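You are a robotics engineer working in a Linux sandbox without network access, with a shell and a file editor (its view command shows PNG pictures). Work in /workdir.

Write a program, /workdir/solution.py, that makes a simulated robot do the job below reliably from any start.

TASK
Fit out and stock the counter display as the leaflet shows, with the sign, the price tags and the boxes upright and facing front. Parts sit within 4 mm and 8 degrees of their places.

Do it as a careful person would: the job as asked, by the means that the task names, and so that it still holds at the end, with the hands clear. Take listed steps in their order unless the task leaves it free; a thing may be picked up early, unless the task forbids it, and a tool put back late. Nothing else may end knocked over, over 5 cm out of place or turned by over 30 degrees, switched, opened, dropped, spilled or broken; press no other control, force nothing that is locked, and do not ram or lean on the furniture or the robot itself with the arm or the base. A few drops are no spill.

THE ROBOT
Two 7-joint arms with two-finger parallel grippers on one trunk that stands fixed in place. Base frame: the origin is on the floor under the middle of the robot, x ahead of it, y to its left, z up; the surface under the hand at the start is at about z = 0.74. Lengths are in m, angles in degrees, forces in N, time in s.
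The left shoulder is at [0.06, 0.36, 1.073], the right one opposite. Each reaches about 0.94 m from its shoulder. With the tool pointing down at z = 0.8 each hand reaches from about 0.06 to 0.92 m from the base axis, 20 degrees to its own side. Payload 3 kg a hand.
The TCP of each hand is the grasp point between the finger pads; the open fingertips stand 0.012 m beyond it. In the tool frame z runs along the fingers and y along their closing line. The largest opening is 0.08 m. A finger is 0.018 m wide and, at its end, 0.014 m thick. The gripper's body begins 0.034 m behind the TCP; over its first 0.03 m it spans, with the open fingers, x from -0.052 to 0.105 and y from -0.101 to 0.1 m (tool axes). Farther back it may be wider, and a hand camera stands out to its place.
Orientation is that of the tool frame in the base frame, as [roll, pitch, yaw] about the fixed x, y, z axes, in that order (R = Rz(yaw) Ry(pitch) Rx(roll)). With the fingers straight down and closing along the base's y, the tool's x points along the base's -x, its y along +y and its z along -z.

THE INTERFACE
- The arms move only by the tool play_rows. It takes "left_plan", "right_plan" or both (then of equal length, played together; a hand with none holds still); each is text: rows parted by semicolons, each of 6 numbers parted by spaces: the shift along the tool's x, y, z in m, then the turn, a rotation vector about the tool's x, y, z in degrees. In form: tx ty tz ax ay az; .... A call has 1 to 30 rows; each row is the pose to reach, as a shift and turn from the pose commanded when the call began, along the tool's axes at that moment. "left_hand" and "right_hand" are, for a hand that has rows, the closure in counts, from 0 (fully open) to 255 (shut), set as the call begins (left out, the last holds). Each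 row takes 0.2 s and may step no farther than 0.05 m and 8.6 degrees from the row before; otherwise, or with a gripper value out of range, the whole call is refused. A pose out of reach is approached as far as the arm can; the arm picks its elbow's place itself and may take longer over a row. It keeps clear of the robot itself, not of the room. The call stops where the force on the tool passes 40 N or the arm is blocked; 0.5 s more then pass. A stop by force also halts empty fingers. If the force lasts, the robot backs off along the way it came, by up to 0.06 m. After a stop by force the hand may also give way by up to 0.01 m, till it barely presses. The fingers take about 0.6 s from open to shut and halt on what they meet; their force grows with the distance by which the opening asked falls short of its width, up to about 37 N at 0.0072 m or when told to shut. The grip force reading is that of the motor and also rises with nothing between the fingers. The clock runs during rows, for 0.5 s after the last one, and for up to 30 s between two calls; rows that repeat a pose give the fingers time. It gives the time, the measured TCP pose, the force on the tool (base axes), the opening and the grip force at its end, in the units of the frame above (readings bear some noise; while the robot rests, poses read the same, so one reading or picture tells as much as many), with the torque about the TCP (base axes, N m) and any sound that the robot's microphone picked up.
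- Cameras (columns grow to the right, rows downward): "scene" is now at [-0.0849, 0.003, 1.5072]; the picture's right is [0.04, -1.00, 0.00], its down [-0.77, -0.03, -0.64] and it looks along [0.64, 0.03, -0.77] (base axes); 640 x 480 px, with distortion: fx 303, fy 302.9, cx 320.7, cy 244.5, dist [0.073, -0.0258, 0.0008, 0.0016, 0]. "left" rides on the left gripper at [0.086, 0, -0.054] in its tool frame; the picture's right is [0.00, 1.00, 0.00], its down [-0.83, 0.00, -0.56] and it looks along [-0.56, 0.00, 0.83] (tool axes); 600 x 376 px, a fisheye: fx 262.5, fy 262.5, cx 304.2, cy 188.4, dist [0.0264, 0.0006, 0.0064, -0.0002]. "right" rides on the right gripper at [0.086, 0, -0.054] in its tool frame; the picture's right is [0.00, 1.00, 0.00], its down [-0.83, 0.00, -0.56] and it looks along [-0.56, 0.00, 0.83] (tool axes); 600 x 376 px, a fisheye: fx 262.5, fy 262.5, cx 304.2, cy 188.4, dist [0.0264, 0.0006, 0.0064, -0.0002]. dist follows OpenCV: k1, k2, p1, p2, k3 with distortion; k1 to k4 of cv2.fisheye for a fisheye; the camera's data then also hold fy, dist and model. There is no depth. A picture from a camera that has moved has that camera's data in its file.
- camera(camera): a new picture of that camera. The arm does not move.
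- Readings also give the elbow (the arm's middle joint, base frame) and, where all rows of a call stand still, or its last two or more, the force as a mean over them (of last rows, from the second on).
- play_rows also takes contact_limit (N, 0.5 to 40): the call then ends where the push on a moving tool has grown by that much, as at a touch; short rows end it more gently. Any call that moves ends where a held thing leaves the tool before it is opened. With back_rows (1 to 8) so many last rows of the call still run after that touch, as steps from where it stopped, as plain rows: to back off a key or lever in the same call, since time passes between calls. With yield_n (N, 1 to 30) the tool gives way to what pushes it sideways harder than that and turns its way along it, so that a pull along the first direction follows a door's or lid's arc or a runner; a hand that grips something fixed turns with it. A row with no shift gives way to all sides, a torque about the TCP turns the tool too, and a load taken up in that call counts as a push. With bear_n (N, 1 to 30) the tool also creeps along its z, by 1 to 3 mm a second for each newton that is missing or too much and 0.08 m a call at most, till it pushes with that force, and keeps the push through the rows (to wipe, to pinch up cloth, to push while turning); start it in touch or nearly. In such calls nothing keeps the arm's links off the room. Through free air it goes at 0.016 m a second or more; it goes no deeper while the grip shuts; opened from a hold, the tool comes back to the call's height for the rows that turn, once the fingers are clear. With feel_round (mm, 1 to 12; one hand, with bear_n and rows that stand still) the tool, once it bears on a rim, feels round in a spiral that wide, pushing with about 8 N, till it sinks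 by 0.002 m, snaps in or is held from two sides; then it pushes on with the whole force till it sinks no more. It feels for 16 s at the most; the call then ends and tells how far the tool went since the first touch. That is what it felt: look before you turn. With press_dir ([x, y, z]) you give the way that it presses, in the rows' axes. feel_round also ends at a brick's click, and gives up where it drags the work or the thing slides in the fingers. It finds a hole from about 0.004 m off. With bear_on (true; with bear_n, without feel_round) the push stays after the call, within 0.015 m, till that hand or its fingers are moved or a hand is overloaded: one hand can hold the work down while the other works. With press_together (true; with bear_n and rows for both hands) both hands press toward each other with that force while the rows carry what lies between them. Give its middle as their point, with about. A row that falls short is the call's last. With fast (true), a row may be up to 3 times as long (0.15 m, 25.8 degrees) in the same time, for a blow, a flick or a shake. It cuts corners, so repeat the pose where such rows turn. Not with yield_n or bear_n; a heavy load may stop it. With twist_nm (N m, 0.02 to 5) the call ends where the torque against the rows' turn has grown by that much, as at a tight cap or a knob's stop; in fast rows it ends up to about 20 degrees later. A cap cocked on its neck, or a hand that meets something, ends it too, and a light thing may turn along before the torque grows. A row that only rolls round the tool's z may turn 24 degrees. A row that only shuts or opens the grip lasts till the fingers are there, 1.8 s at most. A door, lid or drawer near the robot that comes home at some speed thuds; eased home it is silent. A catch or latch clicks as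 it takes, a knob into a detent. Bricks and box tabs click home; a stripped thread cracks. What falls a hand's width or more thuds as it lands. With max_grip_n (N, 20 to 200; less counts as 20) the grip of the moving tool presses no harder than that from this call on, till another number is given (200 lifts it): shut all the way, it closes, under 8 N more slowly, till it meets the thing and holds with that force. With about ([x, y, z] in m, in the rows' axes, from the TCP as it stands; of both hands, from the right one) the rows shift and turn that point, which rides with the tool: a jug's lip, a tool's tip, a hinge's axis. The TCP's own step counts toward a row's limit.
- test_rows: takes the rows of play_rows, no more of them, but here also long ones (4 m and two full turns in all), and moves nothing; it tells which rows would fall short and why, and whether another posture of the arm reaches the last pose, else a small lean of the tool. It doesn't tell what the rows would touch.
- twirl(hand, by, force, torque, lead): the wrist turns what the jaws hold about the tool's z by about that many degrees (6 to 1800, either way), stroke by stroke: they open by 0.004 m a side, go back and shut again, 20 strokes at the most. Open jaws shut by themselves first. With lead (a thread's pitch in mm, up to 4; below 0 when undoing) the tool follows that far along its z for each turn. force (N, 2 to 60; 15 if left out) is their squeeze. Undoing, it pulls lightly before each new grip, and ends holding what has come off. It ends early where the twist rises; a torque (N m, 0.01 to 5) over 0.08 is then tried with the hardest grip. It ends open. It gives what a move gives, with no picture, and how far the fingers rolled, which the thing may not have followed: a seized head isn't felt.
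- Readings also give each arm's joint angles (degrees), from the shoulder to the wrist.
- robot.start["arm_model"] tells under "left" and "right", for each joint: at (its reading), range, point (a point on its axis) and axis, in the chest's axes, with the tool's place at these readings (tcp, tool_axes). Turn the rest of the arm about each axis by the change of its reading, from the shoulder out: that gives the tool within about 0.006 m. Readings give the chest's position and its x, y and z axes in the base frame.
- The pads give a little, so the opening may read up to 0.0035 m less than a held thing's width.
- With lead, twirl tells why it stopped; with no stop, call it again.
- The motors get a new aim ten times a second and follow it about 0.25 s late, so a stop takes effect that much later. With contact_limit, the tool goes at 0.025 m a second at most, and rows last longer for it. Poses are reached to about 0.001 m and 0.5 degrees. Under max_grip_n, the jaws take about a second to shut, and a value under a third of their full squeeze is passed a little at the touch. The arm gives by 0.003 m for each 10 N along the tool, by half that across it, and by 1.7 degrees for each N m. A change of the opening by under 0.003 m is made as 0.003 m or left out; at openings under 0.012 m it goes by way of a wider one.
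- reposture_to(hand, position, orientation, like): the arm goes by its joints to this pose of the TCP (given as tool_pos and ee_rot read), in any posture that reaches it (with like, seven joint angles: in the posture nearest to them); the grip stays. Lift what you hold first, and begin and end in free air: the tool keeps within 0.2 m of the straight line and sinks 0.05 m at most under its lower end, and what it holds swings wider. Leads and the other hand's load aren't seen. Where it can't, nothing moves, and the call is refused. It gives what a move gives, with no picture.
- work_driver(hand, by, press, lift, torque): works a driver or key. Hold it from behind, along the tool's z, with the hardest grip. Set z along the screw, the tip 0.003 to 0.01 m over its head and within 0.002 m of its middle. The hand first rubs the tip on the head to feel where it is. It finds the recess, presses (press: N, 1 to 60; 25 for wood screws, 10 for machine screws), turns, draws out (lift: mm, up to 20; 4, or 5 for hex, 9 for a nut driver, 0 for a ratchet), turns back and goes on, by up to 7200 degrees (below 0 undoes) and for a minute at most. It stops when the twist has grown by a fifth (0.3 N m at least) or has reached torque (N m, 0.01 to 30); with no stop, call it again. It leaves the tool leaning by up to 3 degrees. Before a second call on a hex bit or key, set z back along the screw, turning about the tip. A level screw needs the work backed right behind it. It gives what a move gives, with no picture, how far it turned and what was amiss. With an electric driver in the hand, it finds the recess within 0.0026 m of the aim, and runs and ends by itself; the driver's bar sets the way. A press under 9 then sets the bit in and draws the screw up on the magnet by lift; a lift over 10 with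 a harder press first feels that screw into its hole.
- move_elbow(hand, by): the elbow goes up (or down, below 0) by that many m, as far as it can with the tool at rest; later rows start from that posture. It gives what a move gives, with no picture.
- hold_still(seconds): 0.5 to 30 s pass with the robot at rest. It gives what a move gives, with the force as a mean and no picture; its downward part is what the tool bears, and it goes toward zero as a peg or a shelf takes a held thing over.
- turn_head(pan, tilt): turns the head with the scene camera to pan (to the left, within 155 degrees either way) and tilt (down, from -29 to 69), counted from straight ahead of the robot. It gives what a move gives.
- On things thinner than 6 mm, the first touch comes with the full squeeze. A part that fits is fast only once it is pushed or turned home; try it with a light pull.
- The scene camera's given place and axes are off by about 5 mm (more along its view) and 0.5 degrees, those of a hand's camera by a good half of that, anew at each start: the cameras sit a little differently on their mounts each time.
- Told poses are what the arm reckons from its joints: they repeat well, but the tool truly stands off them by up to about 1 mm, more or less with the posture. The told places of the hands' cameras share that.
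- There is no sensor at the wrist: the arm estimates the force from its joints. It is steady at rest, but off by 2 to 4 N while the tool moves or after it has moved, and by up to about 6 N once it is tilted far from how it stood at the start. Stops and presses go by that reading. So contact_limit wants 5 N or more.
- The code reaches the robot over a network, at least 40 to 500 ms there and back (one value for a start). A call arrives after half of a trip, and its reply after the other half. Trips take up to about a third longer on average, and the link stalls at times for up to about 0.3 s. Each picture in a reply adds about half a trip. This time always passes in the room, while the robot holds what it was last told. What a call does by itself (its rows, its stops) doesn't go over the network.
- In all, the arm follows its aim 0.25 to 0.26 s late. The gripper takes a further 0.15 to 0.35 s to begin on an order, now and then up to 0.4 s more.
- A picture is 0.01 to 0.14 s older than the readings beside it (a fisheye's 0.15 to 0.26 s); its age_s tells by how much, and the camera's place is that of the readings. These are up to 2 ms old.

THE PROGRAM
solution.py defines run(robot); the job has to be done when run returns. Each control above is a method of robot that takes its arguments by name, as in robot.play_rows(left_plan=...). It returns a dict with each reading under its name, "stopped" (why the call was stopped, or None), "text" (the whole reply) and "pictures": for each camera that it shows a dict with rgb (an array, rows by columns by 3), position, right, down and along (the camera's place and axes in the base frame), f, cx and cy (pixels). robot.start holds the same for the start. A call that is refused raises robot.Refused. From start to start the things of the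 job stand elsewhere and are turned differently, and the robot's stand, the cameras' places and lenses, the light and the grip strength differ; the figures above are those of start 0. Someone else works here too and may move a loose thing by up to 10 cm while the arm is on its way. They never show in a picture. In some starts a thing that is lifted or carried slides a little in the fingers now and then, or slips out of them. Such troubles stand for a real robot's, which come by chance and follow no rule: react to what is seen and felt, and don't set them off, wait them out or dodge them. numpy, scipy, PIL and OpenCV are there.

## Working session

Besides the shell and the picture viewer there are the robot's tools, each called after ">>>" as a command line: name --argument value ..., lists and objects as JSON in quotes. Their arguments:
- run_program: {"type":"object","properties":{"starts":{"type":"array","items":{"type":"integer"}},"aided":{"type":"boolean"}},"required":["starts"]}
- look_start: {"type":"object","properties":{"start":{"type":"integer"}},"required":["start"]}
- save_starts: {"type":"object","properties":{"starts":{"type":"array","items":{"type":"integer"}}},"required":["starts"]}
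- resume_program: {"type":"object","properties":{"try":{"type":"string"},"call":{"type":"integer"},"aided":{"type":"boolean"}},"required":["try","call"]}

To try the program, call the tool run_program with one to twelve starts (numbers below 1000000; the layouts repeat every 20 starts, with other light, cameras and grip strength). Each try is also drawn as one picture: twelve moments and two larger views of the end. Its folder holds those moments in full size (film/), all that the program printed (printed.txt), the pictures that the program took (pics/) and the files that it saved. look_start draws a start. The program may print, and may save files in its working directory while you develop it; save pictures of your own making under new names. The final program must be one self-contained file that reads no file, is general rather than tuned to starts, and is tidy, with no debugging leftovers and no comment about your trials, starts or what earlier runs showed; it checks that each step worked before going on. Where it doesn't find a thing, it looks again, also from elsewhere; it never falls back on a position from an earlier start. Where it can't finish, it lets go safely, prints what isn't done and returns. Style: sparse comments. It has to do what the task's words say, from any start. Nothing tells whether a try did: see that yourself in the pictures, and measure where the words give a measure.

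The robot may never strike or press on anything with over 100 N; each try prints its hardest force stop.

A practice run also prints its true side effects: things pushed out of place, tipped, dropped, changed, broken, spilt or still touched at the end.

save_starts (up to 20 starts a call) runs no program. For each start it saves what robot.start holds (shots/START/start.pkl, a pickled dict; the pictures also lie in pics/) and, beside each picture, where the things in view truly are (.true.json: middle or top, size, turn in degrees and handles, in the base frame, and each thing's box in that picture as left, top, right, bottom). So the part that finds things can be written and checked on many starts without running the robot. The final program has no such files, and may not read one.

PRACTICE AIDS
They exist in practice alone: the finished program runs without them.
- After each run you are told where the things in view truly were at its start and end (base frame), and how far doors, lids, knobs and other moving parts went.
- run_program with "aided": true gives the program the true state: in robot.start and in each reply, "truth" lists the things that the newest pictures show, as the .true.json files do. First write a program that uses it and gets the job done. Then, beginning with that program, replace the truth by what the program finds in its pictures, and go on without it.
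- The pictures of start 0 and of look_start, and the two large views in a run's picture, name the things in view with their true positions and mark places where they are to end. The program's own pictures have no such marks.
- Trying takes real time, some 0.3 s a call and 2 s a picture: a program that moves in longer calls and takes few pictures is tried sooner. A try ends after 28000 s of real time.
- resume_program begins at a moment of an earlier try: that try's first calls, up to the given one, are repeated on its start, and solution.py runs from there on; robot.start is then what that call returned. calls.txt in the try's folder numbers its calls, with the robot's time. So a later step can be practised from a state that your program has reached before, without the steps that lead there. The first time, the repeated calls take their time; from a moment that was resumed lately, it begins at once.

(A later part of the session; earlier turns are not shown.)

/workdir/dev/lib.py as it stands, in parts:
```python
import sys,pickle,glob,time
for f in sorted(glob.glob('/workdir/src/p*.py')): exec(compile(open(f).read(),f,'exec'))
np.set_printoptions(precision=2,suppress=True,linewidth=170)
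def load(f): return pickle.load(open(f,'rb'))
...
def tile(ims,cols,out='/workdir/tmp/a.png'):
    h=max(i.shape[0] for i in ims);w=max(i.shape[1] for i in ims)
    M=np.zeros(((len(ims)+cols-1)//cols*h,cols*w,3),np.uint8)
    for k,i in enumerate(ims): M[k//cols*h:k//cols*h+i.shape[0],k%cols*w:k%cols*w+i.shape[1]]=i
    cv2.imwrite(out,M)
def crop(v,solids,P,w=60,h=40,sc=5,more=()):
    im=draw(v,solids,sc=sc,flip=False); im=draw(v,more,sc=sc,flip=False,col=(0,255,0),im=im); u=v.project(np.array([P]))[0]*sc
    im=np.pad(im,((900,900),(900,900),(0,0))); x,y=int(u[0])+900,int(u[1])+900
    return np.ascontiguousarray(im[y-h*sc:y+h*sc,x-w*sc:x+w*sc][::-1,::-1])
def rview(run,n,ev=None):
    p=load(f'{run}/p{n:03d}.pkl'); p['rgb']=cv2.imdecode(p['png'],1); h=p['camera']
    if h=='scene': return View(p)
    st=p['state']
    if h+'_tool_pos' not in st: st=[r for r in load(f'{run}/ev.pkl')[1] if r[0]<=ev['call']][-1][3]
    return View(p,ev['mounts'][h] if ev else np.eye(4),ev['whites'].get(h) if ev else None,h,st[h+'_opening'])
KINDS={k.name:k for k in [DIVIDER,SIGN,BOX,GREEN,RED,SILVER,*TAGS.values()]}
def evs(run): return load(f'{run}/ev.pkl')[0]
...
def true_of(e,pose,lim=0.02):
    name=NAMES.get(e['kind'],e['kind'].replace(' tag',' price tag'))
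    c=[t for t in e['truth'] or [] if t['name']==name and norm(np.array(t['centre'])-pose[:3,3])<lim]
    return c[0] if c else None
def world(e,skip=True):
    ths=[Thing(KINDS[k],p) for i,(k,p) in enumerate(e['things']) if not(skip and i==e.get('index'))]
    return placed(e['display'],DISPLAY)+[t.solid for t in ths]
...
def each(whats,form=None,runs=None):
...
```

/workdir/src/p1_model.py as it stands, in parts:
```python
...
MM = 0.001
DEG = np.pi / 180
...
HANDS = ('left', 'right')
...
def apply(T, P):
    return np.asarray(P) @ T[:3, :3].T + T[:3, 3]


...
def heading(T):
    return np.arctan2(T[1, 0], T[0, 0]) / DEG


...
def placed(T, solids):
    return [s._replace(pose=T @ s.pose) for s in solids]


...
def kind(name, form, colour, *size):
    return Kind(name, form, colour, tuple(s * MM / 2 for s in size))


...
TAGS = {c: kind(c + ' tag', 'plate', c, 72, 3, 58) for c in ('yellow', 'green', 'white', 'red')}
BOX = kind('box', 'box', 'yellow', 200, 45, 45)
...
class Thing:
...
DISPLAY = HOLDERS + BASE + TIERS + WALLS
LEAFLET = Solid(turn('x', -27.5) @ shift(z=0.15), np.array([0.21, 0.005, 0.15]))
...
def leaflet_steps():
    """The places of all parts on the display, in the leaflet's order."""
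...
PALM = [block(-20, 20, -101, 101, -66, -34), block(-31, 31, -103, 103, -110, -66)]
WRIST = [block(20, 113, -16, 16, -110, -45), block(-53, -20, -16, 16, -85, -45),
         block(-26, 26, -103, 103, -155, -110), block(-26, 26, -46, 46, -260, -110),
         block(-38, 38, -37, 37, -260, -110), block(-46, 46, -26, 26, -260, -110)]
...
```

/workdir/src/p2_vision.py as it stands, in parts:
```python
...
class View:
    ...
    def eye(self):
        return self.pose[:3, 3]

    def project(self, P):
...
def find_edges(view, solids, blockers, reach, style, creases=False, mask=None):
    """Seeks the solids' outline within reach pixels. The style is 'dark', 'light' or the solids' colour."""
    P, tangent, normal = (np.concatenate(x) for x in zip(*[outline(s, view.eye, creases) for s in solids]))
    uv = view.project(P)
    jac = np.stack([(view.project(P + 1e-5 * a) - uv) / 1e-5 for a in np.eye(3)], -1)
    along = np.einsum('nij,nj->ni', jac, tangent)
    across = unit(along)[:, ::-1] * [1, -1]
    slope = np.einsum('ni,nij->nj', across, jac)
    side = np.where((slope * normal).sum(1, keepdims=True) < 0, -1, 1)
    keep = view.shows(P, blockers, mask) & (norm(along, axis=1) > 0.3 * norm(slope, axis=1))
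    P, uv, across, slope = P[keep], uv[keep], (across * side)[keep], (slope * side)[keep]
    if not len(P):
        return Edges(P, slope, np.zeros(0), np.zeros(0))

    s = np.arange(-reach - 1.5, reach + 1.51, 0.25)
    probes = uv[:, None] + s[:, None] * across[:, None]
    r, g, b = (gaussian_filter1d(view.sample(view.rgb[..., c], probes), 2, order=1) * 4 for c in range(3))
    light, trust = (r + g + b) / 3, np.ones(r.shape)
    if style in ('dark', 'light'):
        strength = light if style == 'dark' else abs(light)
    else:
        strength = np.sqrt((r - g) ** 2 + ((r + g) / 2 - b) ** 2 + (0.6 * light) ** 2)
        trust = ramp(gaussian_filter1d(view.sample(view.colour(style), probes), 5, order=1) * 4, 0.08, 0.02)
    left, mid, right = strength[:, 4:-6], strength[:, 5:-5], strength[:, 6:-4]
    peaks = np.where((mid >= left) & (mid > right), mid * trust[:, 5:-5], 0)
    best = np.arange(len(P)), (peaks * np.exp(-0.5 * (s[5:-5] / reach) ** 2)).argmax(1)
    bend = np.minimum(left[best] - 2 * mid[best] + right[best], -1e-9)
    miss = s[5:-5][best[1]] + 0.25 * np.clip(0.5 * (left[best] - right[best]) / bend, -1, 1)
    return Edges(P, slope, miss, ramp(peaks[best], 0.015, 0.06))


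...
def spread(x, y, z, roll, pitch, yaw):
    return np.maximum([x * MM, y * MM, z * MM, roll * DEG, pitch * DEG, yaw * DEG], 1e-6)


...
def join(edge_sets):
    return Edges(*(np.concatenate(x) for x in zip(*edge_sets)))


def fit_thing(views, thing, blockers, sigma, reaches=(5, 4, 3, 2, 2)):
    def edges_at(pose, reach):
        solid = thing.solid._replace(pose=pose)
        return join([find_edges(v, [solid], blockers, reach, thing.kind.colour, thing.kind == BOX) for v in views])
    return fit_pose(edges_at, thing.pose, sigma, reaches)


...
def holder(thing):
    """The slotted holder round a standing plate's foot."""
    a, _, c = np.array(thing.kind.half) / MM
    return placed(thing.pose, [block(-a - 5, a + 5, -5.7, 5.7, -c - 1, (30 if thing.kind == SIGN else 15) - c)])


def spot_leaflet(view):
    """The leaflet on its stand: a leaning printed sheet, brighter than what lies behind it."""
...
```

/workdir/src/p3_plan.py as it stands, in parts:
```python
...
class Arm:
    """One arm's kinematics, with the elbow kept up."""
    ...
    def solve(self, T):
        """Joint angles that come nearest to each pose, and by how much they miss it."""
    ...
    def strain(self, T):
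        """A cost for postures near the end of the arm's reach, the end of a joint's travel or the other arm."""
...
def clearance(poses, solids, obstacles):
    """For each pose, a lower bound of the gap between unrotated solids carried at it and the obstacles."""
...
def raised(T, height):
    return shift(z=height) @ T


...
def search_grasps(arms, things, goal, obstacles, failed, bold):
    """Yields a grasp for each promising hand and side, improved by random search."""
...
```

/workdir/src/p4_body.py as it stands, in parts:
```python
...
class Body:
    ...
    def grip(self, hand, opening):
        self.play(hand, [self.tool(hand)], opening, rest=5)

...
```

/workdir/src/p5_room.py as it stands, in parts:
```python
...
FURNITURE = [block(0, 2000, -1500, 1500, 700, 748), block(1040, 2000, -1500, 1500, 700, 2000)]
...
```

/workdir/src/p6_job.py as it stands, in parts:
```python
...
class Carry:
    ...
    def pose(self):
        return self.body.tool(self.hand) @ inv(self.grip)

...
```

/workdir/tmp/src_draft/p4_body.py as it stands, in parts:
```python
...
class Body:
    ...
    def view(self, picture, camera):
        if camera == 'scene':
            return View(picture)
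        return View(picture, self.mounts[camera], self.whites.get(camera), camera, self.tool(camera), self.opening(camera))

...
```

```bash
cd /workdir; python3 dev/anom.py '014_*'; grep -n -A22 '^box, top back' runs/014_start68/log.txt | head -50
```

```text
== 014_start60
sign: l c1.1 s-24 cam-1 ln0 rl0 rel[0 0] t=215
  shown p28 #125 sup1.00 [1.2 0.1 0.4 -0.0 -0.1 0.0] e1.00 true[-1.5 0.4 -0.2] y0 t0
  post p32 #144 sup0.88 [1.1 3.2 0.1 -0.0 0.1 0.3] e0.78 true[-1.3 -1.6 0.9] y-1 t2
  again p33 #146 sup0.80 [1.2 3.2 0.1 0.0 -0.1 0.1] e0.83 true[-1.5 -1.7 0.9] y-0 t2
white tag: l c1.0 s-1 cam-1 ln0 rl0 rel[0 0] t=430
  shown p49 #238 sup0.79 [1.4 0.0 0.2 0.0 0.1 0.0] e0.67 true[-2.6 -0.0 0.1] y-0 t0
  post p53 #255 sup0.58 [-2.7 -4.2 -0.1 -0.0 -0.0 -0.1] e0.33 true[1.8 3.4 -0.7] y-0 t0
  again p54 #260 sup0.75 [0.4 -1.2 -4.7 0.0 -0.5 -0.6] e0.55 true[-1.3 0.4 3.9] y0 t0
  note p54 #260 MISPLACED [0.4 -1.2 -4.7 0.0 -0.5 -0.6]
white tag: r c1.1 s-1 cam-1 ln0 rl0 rel[0 0] t=526
  post p55 #262 sup0.82 [1.3 1.7 0.1 -0.0 0.0 0.1] e0.67 true[-2.6 -1.3 3.9] y0 t0
  gripped p57 #274 op2.7 F[-0.6 -2.5 -1.0] true[-2.5 -0.3 4.0] y0 t1 d[0.0 0.0 0.0 -0.0 0.0 -0.0]
  shown p58 #278 sup0.57 [-2.0 -0.0 5.5 -0.0 -0.1 0.0] e0.59 true[-0.4 -0.6 -0.8] y0 t0
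  watch p60 #282 op2.7 F[0.4 0.2 -0.7] true[-1.1 0.5 -1.0] y1 t1 d[-1.5 -0.0 5.5 -0.2 -0.1 0.1]
  watch p61 #288 op2.7 F[0.7 1.0 -0.1] true[-1.0 -0.2 -1.5] y1 t1 d[-1.4 -0.0 5.5 -0.2 -0.1 0.1]
  down p61 #292 short17.9 F[-0.3 0.3 1.0] stopped in row 6 (right hand): q[29 29 -9 123 10 28 11]
red tag: r c1.5 s-3 cam+1 ln-0 rl0 rel[0 -0] t=599
  shown p66 #316 sup0.95 [2.1 0.0 0.6 0.0 0.0 0.0] e1.00 true[0.9 0.5 -1.1] y-0 t0
box, back: l c1.7 s-38 cam-1 ln0 rl0 rel[0 -0] t=674
  shown p74 #356 sup0.96 [1.9 0.0 0.2 0.0 -0.1 0.0] e0.75 true[-2.2 1.0 0.5] y0 t0
  watch p76 #360 op44.8 F[0.2 0.3 -0.8] true[-3.4 0.1 0.1] y-0 t0 d[1.9 0.0 0.2 0.0 -0.1 0.0]
green roll, back: r c2.3 s-70 cam-1 ln-0 rl10 rel[-210 -60] t=910
  shown p99 #472 sup0.67 [-1.0 -0.0 2.5 -0.0 -1.0 0.0] e0.48
green roll, back: l c11.9 s59 cam+1 ln18 rl0 rel[-1 11] t=1000
  near p103 #492 sup0.47 [-4.9 0.6 -0.1 0.0 -0.0 -0.0] e1.00
green roll, top: r c6.4 s-55 cam-1 ln-0 rl26 rel[-9 11] t=1174
  post p121 #582 sup0.59 [-2.4 0.6 -0.1 0.0 0.3 0.0] e0.36
  again p122 #587 sup0.57 [-0.8 -0.4 0.1 -0.0 0.2 -0.1] e0.43
red roll, back: r c6.3 s-67 cam-1 ln0 rl24 rel[-0 16] t=1245
  shown p126 #610 sup0.61 [-0.2 0.0 1.5 0.0 1.4 -0.0] e0.65 true[1.9 -0.2 -1.2] y0 t75
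  slide p128 #614 m0.90 [0.0 -0.1 3.2]
  watch p128 #614 op42.1 F[-0.3 -0.3 0.9] true[1.0 -0.8 -1.0] y1 t51 d[0.2 0.1 -2.1 0.0 -1.7 -0.0]
  post p129 #623 sup0.79 [-1.9 0.4 -0.0 0.0 -0.1 -0.3] e0.92 true[0.6 -1.1 0.2] y-0 t45
silver roll, back: l c6.0 s-66 cam-1 ln2 rl33 rel[-9 10] t=1412
  again p137 #658 sup0.96 [-3.4 0.4 0.0 -0.0 -0.1 0.1] e0.82 true[-0.2 -0.0 0.2] y0 t75
  gripped p139 #670 op45.6 F[-0.6 0.0 0.6] true[-0.2 0.7 0.1] y0 t75 d[-0.0 0.0 0.0 0.0 -0.0 0.0]
  shown p140 #675 sup0.43 [-2.4 -0.0 0.4 -0.0 1.3 0.0] e0.30 true[4.0 -0.4 -0.3] y1 t75
  slide p141 #678 m0.89 [-1.4 1.5 4.0]
  watch p141 #678 op45.6 F[-1.0 -0.7 0.7] true[2.2 0.4 0.7] y-1 t109 d[-1.0 0.0 -6.1 -0.0 -4.0 0.0]
  post p142 #688 sup0.94 [-0.7 0.0 0.0 0.0 0.0 0.1] e0.92 true[-1.6 0.6 0.2] y-0 t80
silver roll, front: l c3.4 s-69 cam-1 ln-0 rl23 rel[-3 3] t=1521
  again p144 #693 sup0.84 [-3.5 -0.1 0.1 -0.0 -0.1 0.1] e0.63 true[0.5 -0.1 0.2] y0 t45
  gripped p146 #703 op45.6 F[0.2 -0.2 -0.6] true[0.5 0.3 0.3] y0 t45 d[0.0 0.0 0.0 -0.0 0.0 0.0]
  watch p147 #705 op45.6 F[-1.1 -0.2 -3.0] true[0.4 0.4 0.5] y0 t45 d[0.0 0.0 0.0 -0.0 0.0 0.0]
  watch p148 #708 op45.6 F[-1.2 -0.8 -0.4] true[1.3 -0.2 0.2] y0 t71 d[0.0 0.0 0.0 -0.0 0.0 0.0]
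  post p149 #717 sup0.76 [0.4 0.1 0.0 -0.0 -0.0 0.0] e0.90 true[-1.2 0.5 0.2] y-0 t59
red roll, top: r c2.5 s-24 cam-1 ln0 rl11 rel[0 5] t=1584
  sight p154 #737 sup0.38/110 [1.1 0.8 -0.2 -0.0]
  post p155 #746 sup0.54 [3.1 0.4 -0.0 0.0 -0.0 -0.3] e0.41 true[-4.6 30.9 -33.7] y-0 t46
  again p156 #748 sup0.59 [-1.3 0.5 -0.8 -0.0 0.2 0.0] e0.64 true[0.0 30.8 -33.0] y-0 t46
silver roll, top: l c3.4 s-24 cam-1 ln-0 rl14 rel[-6 7] t=1645
  near p158 #758 sup0.83 [2.6 -0.1 -0.1 0.0 0.0 0.0] e0.22 true[-4.1 0.6 0.4] y0 t90
  pre p159 #761 sup0.98 [-0.3 -0.1 -0.0 -0.0 -0.0 0.0] e1.00 true[-1.3 0.6 0.3] y0 t90
  near p160 #767 sup0.83 [2.8 0.1 -0.1 0.0 0.0 0.0] e0.26 true[-4.1 0.6 0.5] y0 t90
  gripped p161 #773 op45.6 F[-0.1 -0.3 -0.5] true[-1.4 0.5 0.3] y0 t90 d[-0.0 -0.0 0.0 0.0 0.0 -0.0]
  watch p162 #775 op45.6 F[-0.1 -0.5 -2.3] true[-1.2 0.5 0.4] y0 t90 d[-0.0 -0.0 0.0 0.0 0.0 -0.0]
  watch p163 #778 op45.6 F[1.0 -0.6 -1.6] true[-1.3 -0.0 -0.2] y-0 t74 d[-0.0 -0.0 0.0 0.0 0.0 -0.0]
  post p164 #787 sup0.71 [-0.4 -1.3 -0.0 -0.0 0.1 0.1] e0.77 true[-1.7 1.0 0.2] y-0 t81
real 991 s cpu 234
== 014_start62
lower divider: r c1.0 s-1 cam-1 ln0 rl0 rel[-0 0] t=142
  watch p23 #87 op3.5 F[-0.6 0.2 -0.1] true[2.2 0.3 0.6] y0 t0 d[-0.4 0.1 0.0 -0.1 0.0 0.3]
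sign: l c1.5 s-24 cam-1 ln0 rl0 rel[0 0] t=217
  shown p28 #116 sup0.94 [-0.2 0.1 0.0 0.0 -0.2 0.0] e1.00 true[-1.5 0.2 0.1] y-0 t0
  post p32 #135 sup0.81 [0.4 -4.1 -0.1 0.0 -0.0 0.0] e0.97 true[-0.2 0.5 1.3] y0 t2
  again p33 #137 sup0.78 [1.3 -4.9 0.1 -0.0 0.0 -0.0] e0.98 true[-1.1 1.3 1.1] y0 t2
yellow tag: l c0.9 s2 cam-1 ln0 rl0 rel[-0 0] t=311
  down p38 #162 short15.2 F[-2.2 0.0 -0.1] stopped in row 7 (left hand):  q[26 22 -18 125 12 35 -91]
green tag: l c2.3 s6 cam-1 ln-13 rl0 rel[-0 0] t=374
  down p44 #195 short15.4 F[0.2 -0.1 -0.2] stopped in row 7 (left hand):  q[34 33 -2 103 -13 52 -51]
white tag: r c1.6 s9 cam+1 ln5 rl0 rel[0 0] t=435
  pre p46 #205 sup0.56 [0.2 3.0 -0.1 -0.0 -0.1 0.3] e0.56 true[-0.6 -4.5 0.1] y-0 t0
  again p47 #210 sup0.88 [-1.5 -0.7 -3.0 0.0 -0.3 -0.1] e0.75 true[1.1 -0.8 3.0] y-0 t0
  gripped p49 #225 op2.3 F[1.1 1.6 0.1] true[1.0 -1.1 3.0] y-0 t0 d[0.0 0.0 0.0 0.0 0.0 -0.0]
  shown p50 #229 sup0.74 [1.6 0.0 3.6 0.0 0.1 -0.0] e0.69 true[0.2 0.3 -0.9] y-0 t5
  down p53 #243 short18.4 F[-1.1 3.8 0.7] stopped in row 6 (right hand): q[47 63 19 61 -21 63 -22]
  down p53 #244 short18.0 F[-1.2 2.8 1.3] stopped in row 7 (right hand): q[47 63 18 61 -22 63 -21]
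  down p54 #250 short19.2 F[-1.1 0.9 1.1] stopped in row 6 (right hand): q[47 63 18 61 -21 64 -21]
  down p54 #251 short19.2 F[-2.3 0.4 1.6] stopped in row 6 (right hand): q[47 64 18 59 -21 64 -22]
  down p55 #257 short18.9 F[-1.7 0.8 0.8] stopped in row 6 (right hand): q[47 62 18 61 -21 64 -21]
red tag: r c4.2 s4 cam+1 ln-0 rl0 rel[0 0] t=580
  pre p57 #265 sup1.00 [0.8 -0.6 -0.1 0.0 -0.2 0.1] e1.00 true[0.1 -2.2 0.1] y-0 t0
  shown p60 #281 sup1.00 [0.7 0.0 0.3 0.0 0.1 0.0] e1.00 true[0.4 0.1 -0.2] y0 t0
box, back: l c2.1 s-46 cam-1 ln0 rl0 rel[0 0] t=656
  shown p68 #318 sup0.99 [1.0 0.0 -0.8 0.0 0.2 0.0] e0.94 true[-1.7 0.0 1.2] y-1 t0
green roll, back: r c1.7 s48 cam+1 ln0 rl0 rel[0 0] t=907
  shown p93 #435 sup0.81 [-0.5 -0.0 1.0 0.0 -0.0 0.0] e0.88
red roll, back: l c6.3 s65 cam+1 ln-9 rl29 rel[-6 9] t=1100
  shown p112 #523 sup0.83 [1.0 0.0 0.6 0.0 -0.3 0.0] e0.62 true[-2.6 -0.6 -0.0] y0 t76
  watch p114 #529 op41.7 F[-0.3 0.7 -2.7] true[-2.0 1.1 -0.0] y-1 t46 d[1.0 0.0 0.6 0.0 -0.3 0.0]
  post p115 #541 sup0.71 [1.5 -0.8 0.1 0.0 0.3 -0.0] e0.97 true[0.9 -1.6 0.3] y-1 t69
silver roll, back: l c10.3 s-63 cam-1 ln0 rl30 rel[-10 10] t=1281
  shown p125 #592 sup0.48 [0.3 0.0 -1.7 -0.0 0.3 -0.0] e0.57 true[-2.1 -0.1 1.6] y-0 t88
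  watch p126 #595 op45.6 F[-1.6 -0.5 -4.3] true[-1.0 -0.5 0.1] y0 t58 d[0.0 0.0 0.0 0.0 0.0 0.0]
  post p127 #604 sup0.96 [-1.3 0.2 0.0 0.0 0.0 -0.2] e0.90 true[-1.4 -1.3 0.4] y-0 t86
silver roll, front: l c3.5 s51 cam+1 ln4 rl5 rel[-6 7] t=1384
  post p133 #631 sup0.50 [-0.2 -1.7 -0.0 0.0 0.0 -1.2] e0.90 true[1.0 0.8 0.4] y1 t30
  again p134 #633 sup0.70 [0.4 0.1 0.2 0.0 -0.0 -0.3] e0.78 true[0.5 -1.0 0.2] y-0 t30
red roll, top: r c2.2 s33 cam+1 ln1 rl11 rel[-0 5] t=1447
  again p136 #640 sup0.94 [-2.9 -0.4 -0.5 -0.0 -0.2 0.1] e1.00
  watch p140 #656 op41.7 F[0.3 0.4 -0.8] true[2.1 28.6 -118.9] y-1 t69 d[0.0 0.0 0.0 -0.0 0.0 -0.0]
  post p141 #665 sup0.76 [0.1 -0.6 -0.3 -0.0 -0.5 0.1] e0.95 true[2.3 29.2 -33.3] y-1 t70
silver roll, top: l c3.2 s-24 cam-1 ln-0 rl14 rel[-5 7] t=1519
  post p147 #696 sup0.60 [-0.6 -0.6 -0.1 0.0 0.2 -0.1] e0.72 true[-1.3 -1.5 0.5] y-1 t81
real 838 s cpu 121
== 014_start67
lower divider: r c1.9 s-13 cam-1 ln10 rl0 rel[0 0] t=135
  watch p22 #87 op3.6 F[-0.7 -1.6 1.9] true[2.3 -0.8 0.2] y-0 t0 d[-1.1 0.1 0.2 -0.0 0.0 0.1]
  watch p23 #93 op3.6 F[1.4 -2.6 1.1] true[2.4 -1.5 0.0] y1 t0 d[-0.8 0.1 0.2 0.0 0.0 0.1]
sign: l c1.5 s-24 cam-1 ln0 rl0 rel[0 0] t=199
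  shown p28 #123 sup0.95 [-1.1 0.1 0.1 -0.0 -0.1 0.0] e1.00 true[-1.1 -0.1 0.5] y0 t0
white tag: r c1.2 s-1 cam+1 ln5 rl0 rel[0 0] t=397
  shown p48 #231 sup0.42 [-9.0 0.0 0.4 0.0 1.2 -0.0] e0.24 true[10.9 0.8 -1.2] y-0 t5
  note p51 #250 SETBACK no hand can take it there
  note p51 #250 SETBACK no hand can take it there
  note p51 #250 SETBACK no hand can take it there
  note p51 #250 SETBACK no hand can take it there
  note p51 #250 SETBACK no hand can take it there
  note p51 #250 SETBACK no hand can take it there
  note p51 #250 SETBACK no hand can take it there
  note p51 #250 SETBACK no hand can take it there
real 390 s cpu 149
== 014_start68
sign: l c1.2 s-24 cam-1 ln0 rl0 rel[0 0] t=206
  shown p28 #125 sup0.91 [-1.8 0.0 0.2 -0.0 -0.0 0.0] e1.00 true[1.2 -0.8 0.2] y-0 t0
white tag: l c1.0 s2 cam-1 ln0 rl0 rel[-0 0] t=402
  shown p48 #225 sup0.71 [-0.9 -0.0 0.5 -0.0 -0.1 -0.0] e0.63 true[0.2 -0.5 0.4] y-1 t0
red tag: r c4.2 s-6 cam+1 ln12 rl0 rel[-0 0] t=471
  shown p56 #263 sup0.96 [-0.4 0.0 -0.1 0.0 -0.1 -0.0] e1.00 true[0.6 -0.1 -0.1] y-1 t12
  watch p58 #268 op2.6 F[1.0 0.1 -1.0] true[2.4 0.2 -0.1] y0 t0 d[-0.4 -0.1 -0.1 -0.1 -0.1 -0.1]
  post p60 #283 sup0.97 [-3.0 -0.2 -0.0 -0.0 0.0 0.0] e0.95 true[3.0 -0.9 -0.5] y-0 t0
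  again p61 #285 sup0.81 [-2.8 -0.3 0.2 0.0 -0.0 -0.4] e0.66 true[2.9 -0.7 -0.7] y0 t0
box, back: l c1.8 s-38 cam-1 ln0 rl0 rel[0 0] t=557
  shown p65 #304 sup1.00 [-1.2 0.0 -0.0 0.0 -0.3 0.0] e1.00 true[1.0 -1.0 0.4] y-0 t0
box, top back: l c2.0 s-31 cam-1 ln0 rl0 rel[-0 0] t=679
   #360 STOP stopped in row 7 (left hand): the held thing left the tool; the commanded pose is now the measured one
  note p77 #360 CARRY stopped in row 7 (left hand): the held thing left the tool; the commanded pose is now the measured one
   #361 hold_still right [-44.9, -34.3, 0.1, 140.0, 0.0, 74.5, -45.2]
  note p78 #366 scan box [0.65 0.52 0.77]
  note p78 #366 SETBACK stopped in row 7 (left hand): the held thing left the tool; the commanded pose is now the measured one
green roll, back: l c17.9 s57 cam+1 ln19 rl7 rel[0 12] t=808
  shown p94 #439 sup0.84 [-0.9 -0.0 0.5 0.0 -0.5 -0.0] e1.00
  down p96 #448 short11.4 F[-0.7 0.7 -0.7]  q[15 76 -8 30 -1 58 -174]
  shown p97 #453 sup0.93 [-0.0 -0.0 -2.4 0.0 -1.3 -0.0] e1.00
  note p98 #457 CARRY the left arm fell short
   #458 hold_still right [-43.5, -34.7, -1.1, 140.0, -0.7, 74.6, -44.5]
  note p98 #464 SETBACK the left arm fell short
green roll, back: l c19.9 s-67 cam+1 ln-3 rl43 rel[-9 20] t=947
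  pre p99 #467 sup0.26 [-0.2 1.6 -0.0 0.0 -0.0 1.1] e0.26
  again p100 #473 sup0.28 [7.4 2.1 0.0 0.0 -0.0 1.0] e0.33
  note p101 #475 scan green roll [ 0.64 -0.21  0.77]
green roll, top: l c10.6 s-87 cam-1 ln5 rl30 rel[-7 18] t=1175
  post p119 #564 sup0.56 [-0.8 -0.3 -0.1 -0.0 0.3 0.1] e0.43
  again p120 #566 sup0.55 [-0.0 -0.1 0.2 -0.0 0.4 0.2] e0.67
red roll, back: r c6.8 s-70 cam-1 ln-2 rl23 rel[-7 11] t=1264
  shown p124 #589 sup0.97 [0.4 0.0 -0.0 0.0 0.5 -0.0] e1.00
silver roll, back: l c6.1 s-65 cam-1 ln2 rl33 rel[-9 10] t=1427
  again p135 #639 sup0.95 [-3.2 1.0 -0.1 -0.0 -0.0 0.1] e0.82 true[1.7 -0.7 0.3] y-1 t75
  gripped p137 #651 op45.4 F[-0.5 1.0 0.9] true[0.6 -0.5 0.3] y0 t74 d[0.0 -0.0 0.0 -0.0 0.0 0.0]
  shown p138 #656 sup0.36 [2.2 -0.0 -3.1 -0.0 -3.4 0.0] e0.61 true[-0.2 0.4 -0.8] y0 t76
  slide p139 #659 m0.86 [-0.5 1.1 4.6]
  watch p139 #659 op45.4 F[-0.6 0.1 -0.7] true[0.7 1.5 2.1] y-0 t109 d[0.1 0.3 -6.3 0.0 -4.6 -0.2]
  post p140 #669 sup0.97 [1.2 1.3 -0.1 -0.0 0.2 0.1] e0.92 true[-0.9 -1.1 0.5] y-0 t80
silver roll, top: l c3.2 s24 cam+1 ln1 rl14 rel[-6 6] t=1662
  again p154 #738 sup0.95 [-3.6 0.3 0.3 0.0 0.2 0.2] e0.97 true[-0.1 -1.2 -0.1] y-1 t45
  gripped p156 #750 op45.4 F[-0.3 0.7 0.5] true[-0.2 0.1 -0.1] y-1 t45 d[0.0 0.0 -0.0 0.0 -0.0 0.0]
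  watch p157 #752 op45.4 F[-1.0 1.0 -2.2] true[-0.1 0.1 0.1] y-1 t45 d[0.0 0.0 -0.0 0.0 -0.0 0.0]
  watch p158 #755 op45.4 F[-2.2 2.1 -0.6] true[-0.5 -0.1 0.9] y0 t59 d[0.0 0.0 -0.0 0.0 -0.0 0.0]
  sight p158 #755 sup0.38/110 [0.2 -0.2 0.0 -0.4]
  post p159 #765 sup0.65 [0.1 -0.7 -0.2 -0.0 -0.1 -1.0] e0.97 true[1.7 -0.2 0.6] y1 t32
real 1215 s cpu 456
116:box, top back: l c2.0 s-31 cam-1 ln0 rl0 rel[-0 0] t=679
117-  pre p75 #348 sup0.92 [0.0 -0.5 -0.2 0.0 0.2 0.1] e0.84 true[-0.1 -0.5 -0.1] y-1 t0
118-  near p76 #353 sup0.89 [0.3 -0.2 -0.2 0.0 -0.0 -0.2] e0.80 true[-0.3 -0.3 0.1] y-0 t0
119-  gripped p77 #359 op44.8 F[0.0 0.3 -0.3] true[-0.1 -0.3 -0.1] y-1 t0 d[0.0 -0.0 0.0 0.0 0.0 -0.0]
120-   #360 STOP stopped in row 7 (left hand): the held thing left the tool; the commanded pose is now the measured one
121-  note p77 #360 CARRY stopped in row 7 (left hand): the held thing left the tool; the commanded pose is now the measured one
122-   #361 hold_still right [-44.9, -34.3, 0.1, 140.0, 0.0, 74.5, -45.2]
123-  note p78 #366 scan box [0.65 0.52 0.77]
124-  note p78 #366 SETBACK stopped in row 7 (left hand): the held thing left the tool; the commanded pose is now the measured one
125:box, top back: l c5.0 s-31 cam-1 ln0 rl0 rel[-0 0] t=714
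126-  pre p79 #368 sup0.98 [0.1 -0.2 -0.3 0.0 0.0 0.0] e0.95 true[-0.8 -1.3 0.0] y0 t0
127-  near p80 #374 sup0.90 [0.1 -0.4 -0.2 0.0 -0.0 -0.1] e0.69 true[-0.9 -1.0 0.2] y0 t0
128-  gripped p81 #380 op44.8 F[-0.7 0.8 -0.1] true[-0.8 -0.8 0.1] y0 t0 d[0.0 0.0 -0.0 -0.0 -0.0 -0.0]
129-  slide p82 #382 m0.96 [0.0 0.0 0.0]
130-  watch p82 #382 op44.8 F[0.1 0.6 -1.5] true[-0.6 -0.5 1.0] y0 t0 d[0.0 0.0 -0.0 -0.0 -0.0 -0.0]
131-  slide p83 #384 m0.93 [0.0 0.0 0.0]
132-  watch p83 #384 op44.8 F[-0.6 1.3 -1.8] true[-0.1 -0.6 0.3] y0 t0 d[0.0 0.0 -0.0 -0.0 -0.0 -0.0]
133-  sight p83 #384 sup0.61/341 [1.3 0.8 0.0 -0.1]
134-  down p83 #388 short1.4 F[-0.2 1.6 0.0] stopped in row 22 (left hand): q[10 14 3 127 -2 39 6]
135-  post p84 #393 sup0.90 [0.5 1.0 0.0 -0.0 -0.3 -0.1] e0.91 true[0.4 -0.7 0.3] y0 t0
136-box, top front: l c3.1 s-31 cam-1 ln0 rl0 rel[-0 0] t=763
137-  pre p85 #395 sup0.98 [0.5 -0.6 -0.0 0.0 -0.0 -0.1] e0.98 true[-0.1 -0.0 -0.2] y0 t0
138-  near p86 #401 sup0.82 [-0.4 0.1 -0.3 -0.0 -0.0 0.0] e0.73 true[0.3 -0.1 0.0] y-0 t0
139-  gripped p87 #406 op44.8 F[0.1 1.3 0.1] true[-0.2 -0.3 -0.2] y0 t0 d[-0.0 0.0 0.0 -0.0 0.0 -0.0]
140-  slide p88 #408 m0.97 [0.0 0.0 0.0]
141-  watch p88 #408 op44.8 F[0.4 0.1 -1.8] true[-0.0 -0.1 0.2] y0 t0 d[-0.0 0.0 0.0 -0.0 0.0 -0.0]
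142-  slide p89 #411 m0.95 [-0.0 -0.0 0.0]
143-  watch p89 #411 op44.8 F[-1.0 0.6 -1.1] true[-0.3 -0.4 0.7] y-0 t0 d[-0.0 0.0 0.0 -0.0 0.0 -0.0]
144-  sight p89 #411 sup0.66/367 [1.5 0.2 -0.1 -0.0]
145-  down p89 #413 short1.1 F[-0.1 0.0 0.1]  q[10 15 10 125 -4 40 15]
146-  post p90 #418 sup0.71 [-0.7 1.0 0.1 0.0 -0.1 0.2] e0.90 true[-0.0 -0.5 0.2] y-0 t0
147-green roll, back: l c17.9 s57 cam+1 ln19 rl7 rel[0 12] t=808
```

```bash
cd /workdir; cat > tmp/t13.py <<'EOF'
exec(open('/workdir/dev/lib.py').read())
ims=[]
for run,pics in (('60',(49,53,54,140)),('62',(46,47)),('67',(48,)),('68',(138,))):
    for e,v in each(('shown','pre','post','again'),runs=['runs/014_start'+run]):
        if e['pic'] in pics:
            t=Thing(KINDS[e['kind']],e['fit'][0])
            ims.append(crop(v,[t.solid],t.pose[:3,3],w=64 if 'tag' in e['kind'] else 128,h=48 if 'tag' in e['kind'] else 96,sc=4 if 'tag' in e['kind'] else 2))
tile(ims,3)
EOF
python3 tmp/t13.py; sed -n 147,175p runs/014_start68/log.txt | cut -c1-150
```

```text
green roll, back: l c17.9 s57 cam+1 ln19 rl7 rel[0 12] t=808
   #421 reposture_to left [47.3, 47.6, 1.9, 70.1, -15.9, 53.5, -121.0]
  pre p91 #422 sup0.92 [0.7 0.5 -0.0 0.0 0.1 -0.0] e0.97 
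  near p92 #428 sup0.86 [-3.2 -0.3 -0.1 -0.0 0.0 -0.3] e0.61 
  gripped p93 #434 op42.9 F[-0.3 1.4 -0.9]  d[0.0 0.0 0.0 -0.0 -0.0 -0.0]
  shown p94 #439 sup0.84 [-0.9 -0.0 0.5 0.0 -0.5 -0.0] e1.00 
  slide p96 #444 m0.64 [-0.0 -0.3 2.3]
  watch p96 #444 op42.6 F[-1.0 1.9 -1.3]  d[-0.8 -0.4 -1.5 -0.0 -2.8 0.4]
  sight p96 #444 sup0.49/312 [-0.6 0.1 -0.4 -0.0]
  down p96 #448 short11.4 F[-0.7 0.7 -0.7]  q[15 76 -8 30 -1 58 -174]
  shown p97 #453 sup0.93 [-0.0 -0.0 -2.4 0.0 -1.3 -0.0] e1.00 
  note p98 #457 CARRY the left arm fell short
   #458 hold_still right [-43.5, -34.7, -1.1, 140.0, -0.7, 74.6, -44.5]
  note p98 #464 SETBACK the left arm fell short
green roll, back: l c19.9 s-67 cam+1 ln-3 rl43 rel[-9 20] t=947
  pre p99 #467 sup0.26 [-0.2 1.6 -0.0 0.0 -0.0 1.1] e0.26 
   #470 reposture_to left [-45.8, -34.9, 0.6, 140.3, 0.3, 74.2, -45.4]
  again p100 #473 sup0.28 [7.4 2.1 0.0 0.0 -0.0 1.0] e0.33 
  note p101 #475 scan green roll [ 0.64 -0.21  0.77]
green roll, back: l c20.0 s-63 cam+1 ln-1 rl43 rel[-9 21] t=1005
   #479 reposture_to left [46.6, 46.2, 1.9, 72.8, -16.3, 52.1, -122.5]
  pre p102 #480 sup0.95 [0.0 -1.0 -0.1 0.0 0.0 -0.1] e1.00 
  near p103 #486 sup0.76 [-0.3 0.7 -0.1 0.0 -0.0 -0.0] e1.00 
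  gripped p104 #492 op42.6 F[0.8 0.3 0.5]  d[-0.0 0.0 0.0 -0.0 0.0 -0.0]
  slide p105 #494 m0.98 [0.0 0.0 0.0]
  watch p105 #494 op42.6 F[0.2 1.1 -1.3]  d[-0.0 0.0 0.0 -0.0 0.0 -0.0]
  slide p106 #496 m0.95 [-0.0 -0.0 -0.1]
  watch p106 #496 op42.6 F[-1.6 2.2 0.1]  d[-0.0 0.0 0.0 -0.0 0.0 -0.0]
  sight p106 #496 sup0.87/149 [0.1 0.1 0.0 -0.1]
```

View /workdir/tmp/a.png

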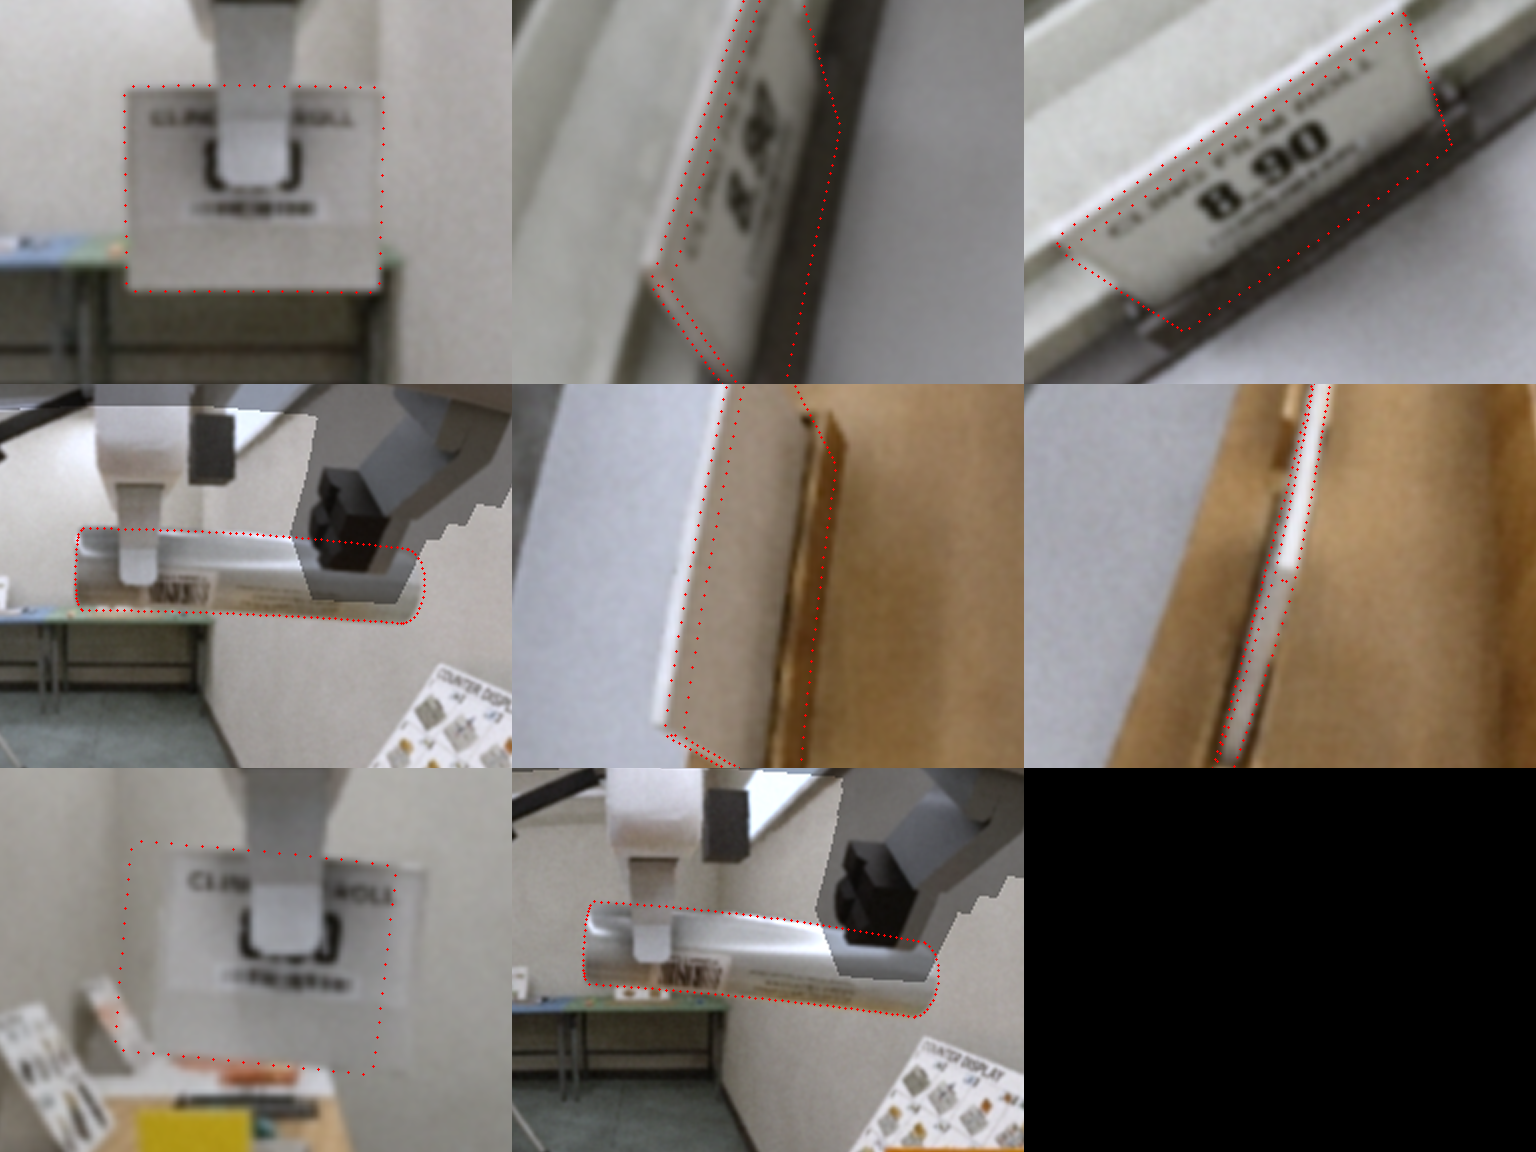

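```bash
cd /workdir; cat > tmp/t14.py <<'EOF'
exec(open('/workdir/dev/lib.py').read())
E=evs('runs/014_start67'); e=E[-1]
things=[Thing(KINDS[k],p) for k,p in e['things']]; D=e['display']
st=load('data/7/start.pkl'); arms={h:Arm(st,h) for h in HANDS}
pl=[p for p in leaflet_steps() if p.name=='red tag'][0]; goal=D@pl.pose
t=[t for t in things if t.kind==pl.kind][0]; print(t.pose[:3,3],heading(t.pose),goal[:3,3],heading(goal))
sc=rview('runs/014_start67',1); L=placed(spot_leaflet(sc)[0][1],[LEAFLET._replace(half=LEAFLET.half+0.015)]); print('leaflet',L[0].pose[:3,3],heading(L[0].pose))
for nm,fix in (('all',FURNITURE+L),('nowall',FURNITURE[:1]+L),('noleaf',FURNITURE)):
    obs=lambda x:fix+placed(D,DISPLAY)+[u.solid for u in things if u is not x]
    for g in search_grasps(arms,[t],goal,obs,[],True):
        z=g.grip[:3,2]; T=np.array([t.pose@g.pick,g.release@g.grip]); a=arms[g.hand]
        print(nm,g.hand,g.side,'%.1f'%g.cost,g.grip[:3,3]/MM,'ln%.0f'%(np.arcsin(z[0])/DEG),a.strain(T),a.strain(raised(T,0.035)),a.solve(T)[0][:,3]/DEG,clearance(T,PALM+WRIST,obs(t))/MM)
    break
print([ (h,arms[h].points[0]) for h in HANDS])
EOF
python3 tmp/t14.py
```

```text
[0.3  0.29 0.78] -89.3052590551936 [ 0.86 -0.01  0.78] 2.4756734874156776
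leaflet [0.87 0.55 0.87] -90.0
all left 0 104.4 [-9.61  0.   19.54] ln32 [47.82  1.76] [54.02  0.92] [168.    43.53] [11.93  2.03]
all left 180 59.0 [-9.39  0.   20.23] ln34 [47.65  1.41] [53.69  0.73] [168.    45.57] [59.14 12.28]
all right 0 95.0 [-25.     0.    16.09] ln20 [45.11  1.91] [45.02  1.16] [51.14 42.21] [13.86  2.07]
all right 180 49.2 [-24.15   0.    14.01] ln21 [43.84  1.85] [43.68  1.1 ] [49.69 42.63] [66.76 13.91]
[('left', array([0.06, 0.36, 1.07])), ('right', array([ 0.06, -0.36,  1.07]))]
```

```bash
cd /workdir; cat > tmp/edit.py <<'EOF'
def sub(f, a, b):
    s = open(f).read()
    assert s.count(a) == 1, (f, a, s.count(a))
    open(f, 'w').write(s.replace(a, b))
def between(f, a, b, new):
    s = open(f).read()
    i = s.index(a); j = s.index(b, i) if b else len(s)
    open(f, 'w').write(s[:i] + new + s[j:])
P1,P2,P3,P4,P5,P6=['/workdir/src/'+n for n in 'p1_model.py p2_vision.py p3_plan.py p4_body.py p5_room.py p6_job.py'.split()]
EOF
cat > tmp/t15.py <<'EOF'
exec(open('/workdir/dev/lib.py').read())
runs=sorted(glob.glob('runs/01[0-24-9]_*'))
kinds=sys.argv[1].split(',')
for e,v in each(('pre','post'),('plate',),runs):
    if e['kind'] not in kinds: continue
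    t=Thing(KINDS[e['kind']],e['pose']); tr=true_of(e,t.pose)
    if not tr: continue
    f=fit_thing([v],t,world(e)+holder(t),spread(4,4,0.5,0,0.5,3))
    print(e['run'][-10:],e['what'],e['pic'],'old %.2f'%e['fit'][1],apply(inv(e['fit'][0]),tr['centre'])/MM,'new %.2f e%.2f'%(f.support,f.ends),apply(inv(f.pose),tr['centre'])/MM)
EOF
python3 - <<'EOF'
exec(open('/workdir/tmp/edit.py').read())
sub(P2, """    uv = view.project(P)
    jac =""", """    # A white plate's top may merge with what lies behind it, but never with the duller faces under it.
    lit = (style == 'white') & (normal[:, 2] > 0.5) & (P[:, 2] < view.eye[2] - 0.05)
    normal[lit, 2] = 0
    uv = view.project(P)
    jac =""")
sub(P2, "P, uv, across, slope = P[keep], uv[keep], (across * side)[keep], (slope * side)[keep]", "P, uv, lit, across, slope = P[keep], uv[keep], lit[keep], (across * side)[keep], (slope * side)[keep]")
sub(P2, """    left, mid, right = strength""", """        trust[lit] *= light[lit] < 0
    left, mid, right = strength""")
sub(P2, "return join([find_edges(v, [solid], blockers, reach, thing.kind.colour, thing.kind == BOX) for v in views])", "return join([find_edges(v, [solid], blockers, reach, thing.kind.colour, creases) for v in views])")
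sub(P2, """    def edges_at(pose, reach):
        solid = thing""", """    creases = thing.kind in (BOX, TAGS['white'])

    def edges_at(pose, reach):
        solid = thing""")
EOF
python3 tmp/t15.py 'white tag'
```

```text
10_start13 pre 43 old 0.97 [-1.08 -1.25  0.01] new 0.85 e0.69 [-0.56 -1.    0.04]
10_start13 post 48 old 0.90 [-0.09 -0.36 -0.87] new 0.86 e0.71 [ 0.36 -0.08 -0.98]
11_start41 pre 43 old 0.99 [-1.24 -0.93 -0.  ] new 0.89 e0.77 [ 0.52 -0.62  0.05]
11_start41 post 48 old 0.82 [-0.24 -0.43 -1.61] new 0.76 e0.53 [ 1.41  0.04 -1.75]
11_start42 pre 43 old 0.99 [ 0.48 -1.61  0.02] new 0.83 e0.66 [ 0.05 -1.31  0.03]
11_start42 post 48 old 0.82 [ 0.03 -0.38 -0.85] new 0.75 e0.51 [-0.3  -0.05 -1.07]
11_start43 pre 43 old 0.97 [-1.89 -0.88  0.  ] new 0.91 e0.82 [-1.33 -0.5   0.02]
11_start43 post 48 old 0.90 [-1.46 -0.16 -1.69] new 0.86 e0.73 [-0.89  0.3  -1.83]
11_start44 pre 43 old 0.99 [-0.   -1.64 -0.01] new 0.85 e0.69 [-0.06 -1.28  0.06]
11_start44 post 48 old 0.85 [-0.05 -1.02 -1.94] new 0.80 e0.60 [-0.03 -0.65 -1.96]
11_start45 pre 43 old 1.00 [-1.43  0.62  0.01] new 0.85 e0.69 [-2.15  0.91  0.02]
11_start45 post 48 old 0.87 [-1.51  0.48 -1.68] new 0.75 e0.51 [-2.56  0.96 -1.87]
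11_start46 pre 43 old 0.99 [0.05 0.21 0.01] new 0.85 e0.71 [-0.36  0.81  0.11]
11_start46 post 48 old 0.80 [-0.84  1.43 -1.43] new 0.75 e0.52 [-1.55  2.13 -1.68]
12_start40 pre 48 old 1.00 [-0.57  0.1   0.03] new 0.85 e0.69 [-0.49  0.11  0.03]
12_start40 post 54 old 0.74 [1.64 3.58 0.33] new 0.74 e0.56 [-1.06  0.78  0.29]
12_start47 pre 56 old 0.99 [ 0.18 -0.3   0.1 ] new 0.81 e0.63 [-0.87 -0.11  0.01]
12_start47 post 62 old 0.74 [ 0.64 -0.05  0.63] new 0.82 e0.63 [ 0.3  -0.15  0.6 ]
12_start48 pre 50 old 1.00 [-0.71 -0.58  0.05] new 0.85 e0.71 [-0.58 -0.56  0.04]
12_start48 post 56 old 0.86 [-0.96  0.14  0.5 ] new 0.80 e0.59 [-0.68  0.03  0.47]
12_start49 pre 48 old 1.00 [-0.84  1.    0.04] new 0.85 e0.69 [-0.68  1.07  0.07]
12_start49 post 54 old 0.78 [-0.36  2.02 -0.08] new 0.72 e0.44 [-0.24  1.9  -0.11]
12_start54 pre 48 old 0.99 [-0.21  0.02  0.04] new 0.88 e0.76 [-0.05  0.05  0.03]
12_start54 post 54 old 0.78 [0.61 0.13 0.66] new 0.72 e0.46 [0.77 0.01 0.62]
12_start59 pre 71 old 1.00 [-0.15  0.55  0.08] new 0.85 e0.69 [0.05 0.6  0.09]
12_start59 post 77 old 0.74 [0.69 3.73 0.34] new 0.77 e0.53 [0.06 0.86 0.34]
14_start60 pre 46 old 1.00 [-1.22 -1.18  0.  ] new 0.85 e0.69 [-1.08 -1.13  0.04]
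14_start60 post 53 old 0.58 [ 1.83  3.36 -0.72] new 0.55 e0.39 [-0.83  0.48 -0.75]
14_start60 post 55 old 0.82 [-2.56 -1.3   3.89] new 0.82 e0.62 [-2.66 -1.54  3.87]
14_start60 post 62 old 0.84 [-1.39  0.5  -0.71] new 0.84 e0.68 [-1.45  0.52 -0.7 ]
14_start62 pre 46 old 0.56 [-0.56 -4.45  0.06] new 0.76 e0.56 [ 0.02 -1.91  0.02]
14_start62 post 56 old 0.91 [ 0.48 -1.3  -0.46] new 0.84 e0.68 [-0.21 -1.16 -0.53]
14_start67 pre 45 old 0.94 [ 1.11 -0.86  0.03] new 0.88 e0.76 [ 1.15 -0.84  0.05]
14_start67 post 51 old 0.76 [-0.76 -1.04 -0.59] new 0.79 e0.58 [-1.13 -1.15 -0.61]
14_start68 pre 45 old 0.97 [0.32 0.53 0.05] new 0.84 e0.68 [0.51 0.55 0.05]
14_start68 post 52 old 0.83 [ 0.17  0.46 -0.5 ] new 0.80 e0.59 [ 0.9   0.46 -0.59]
```

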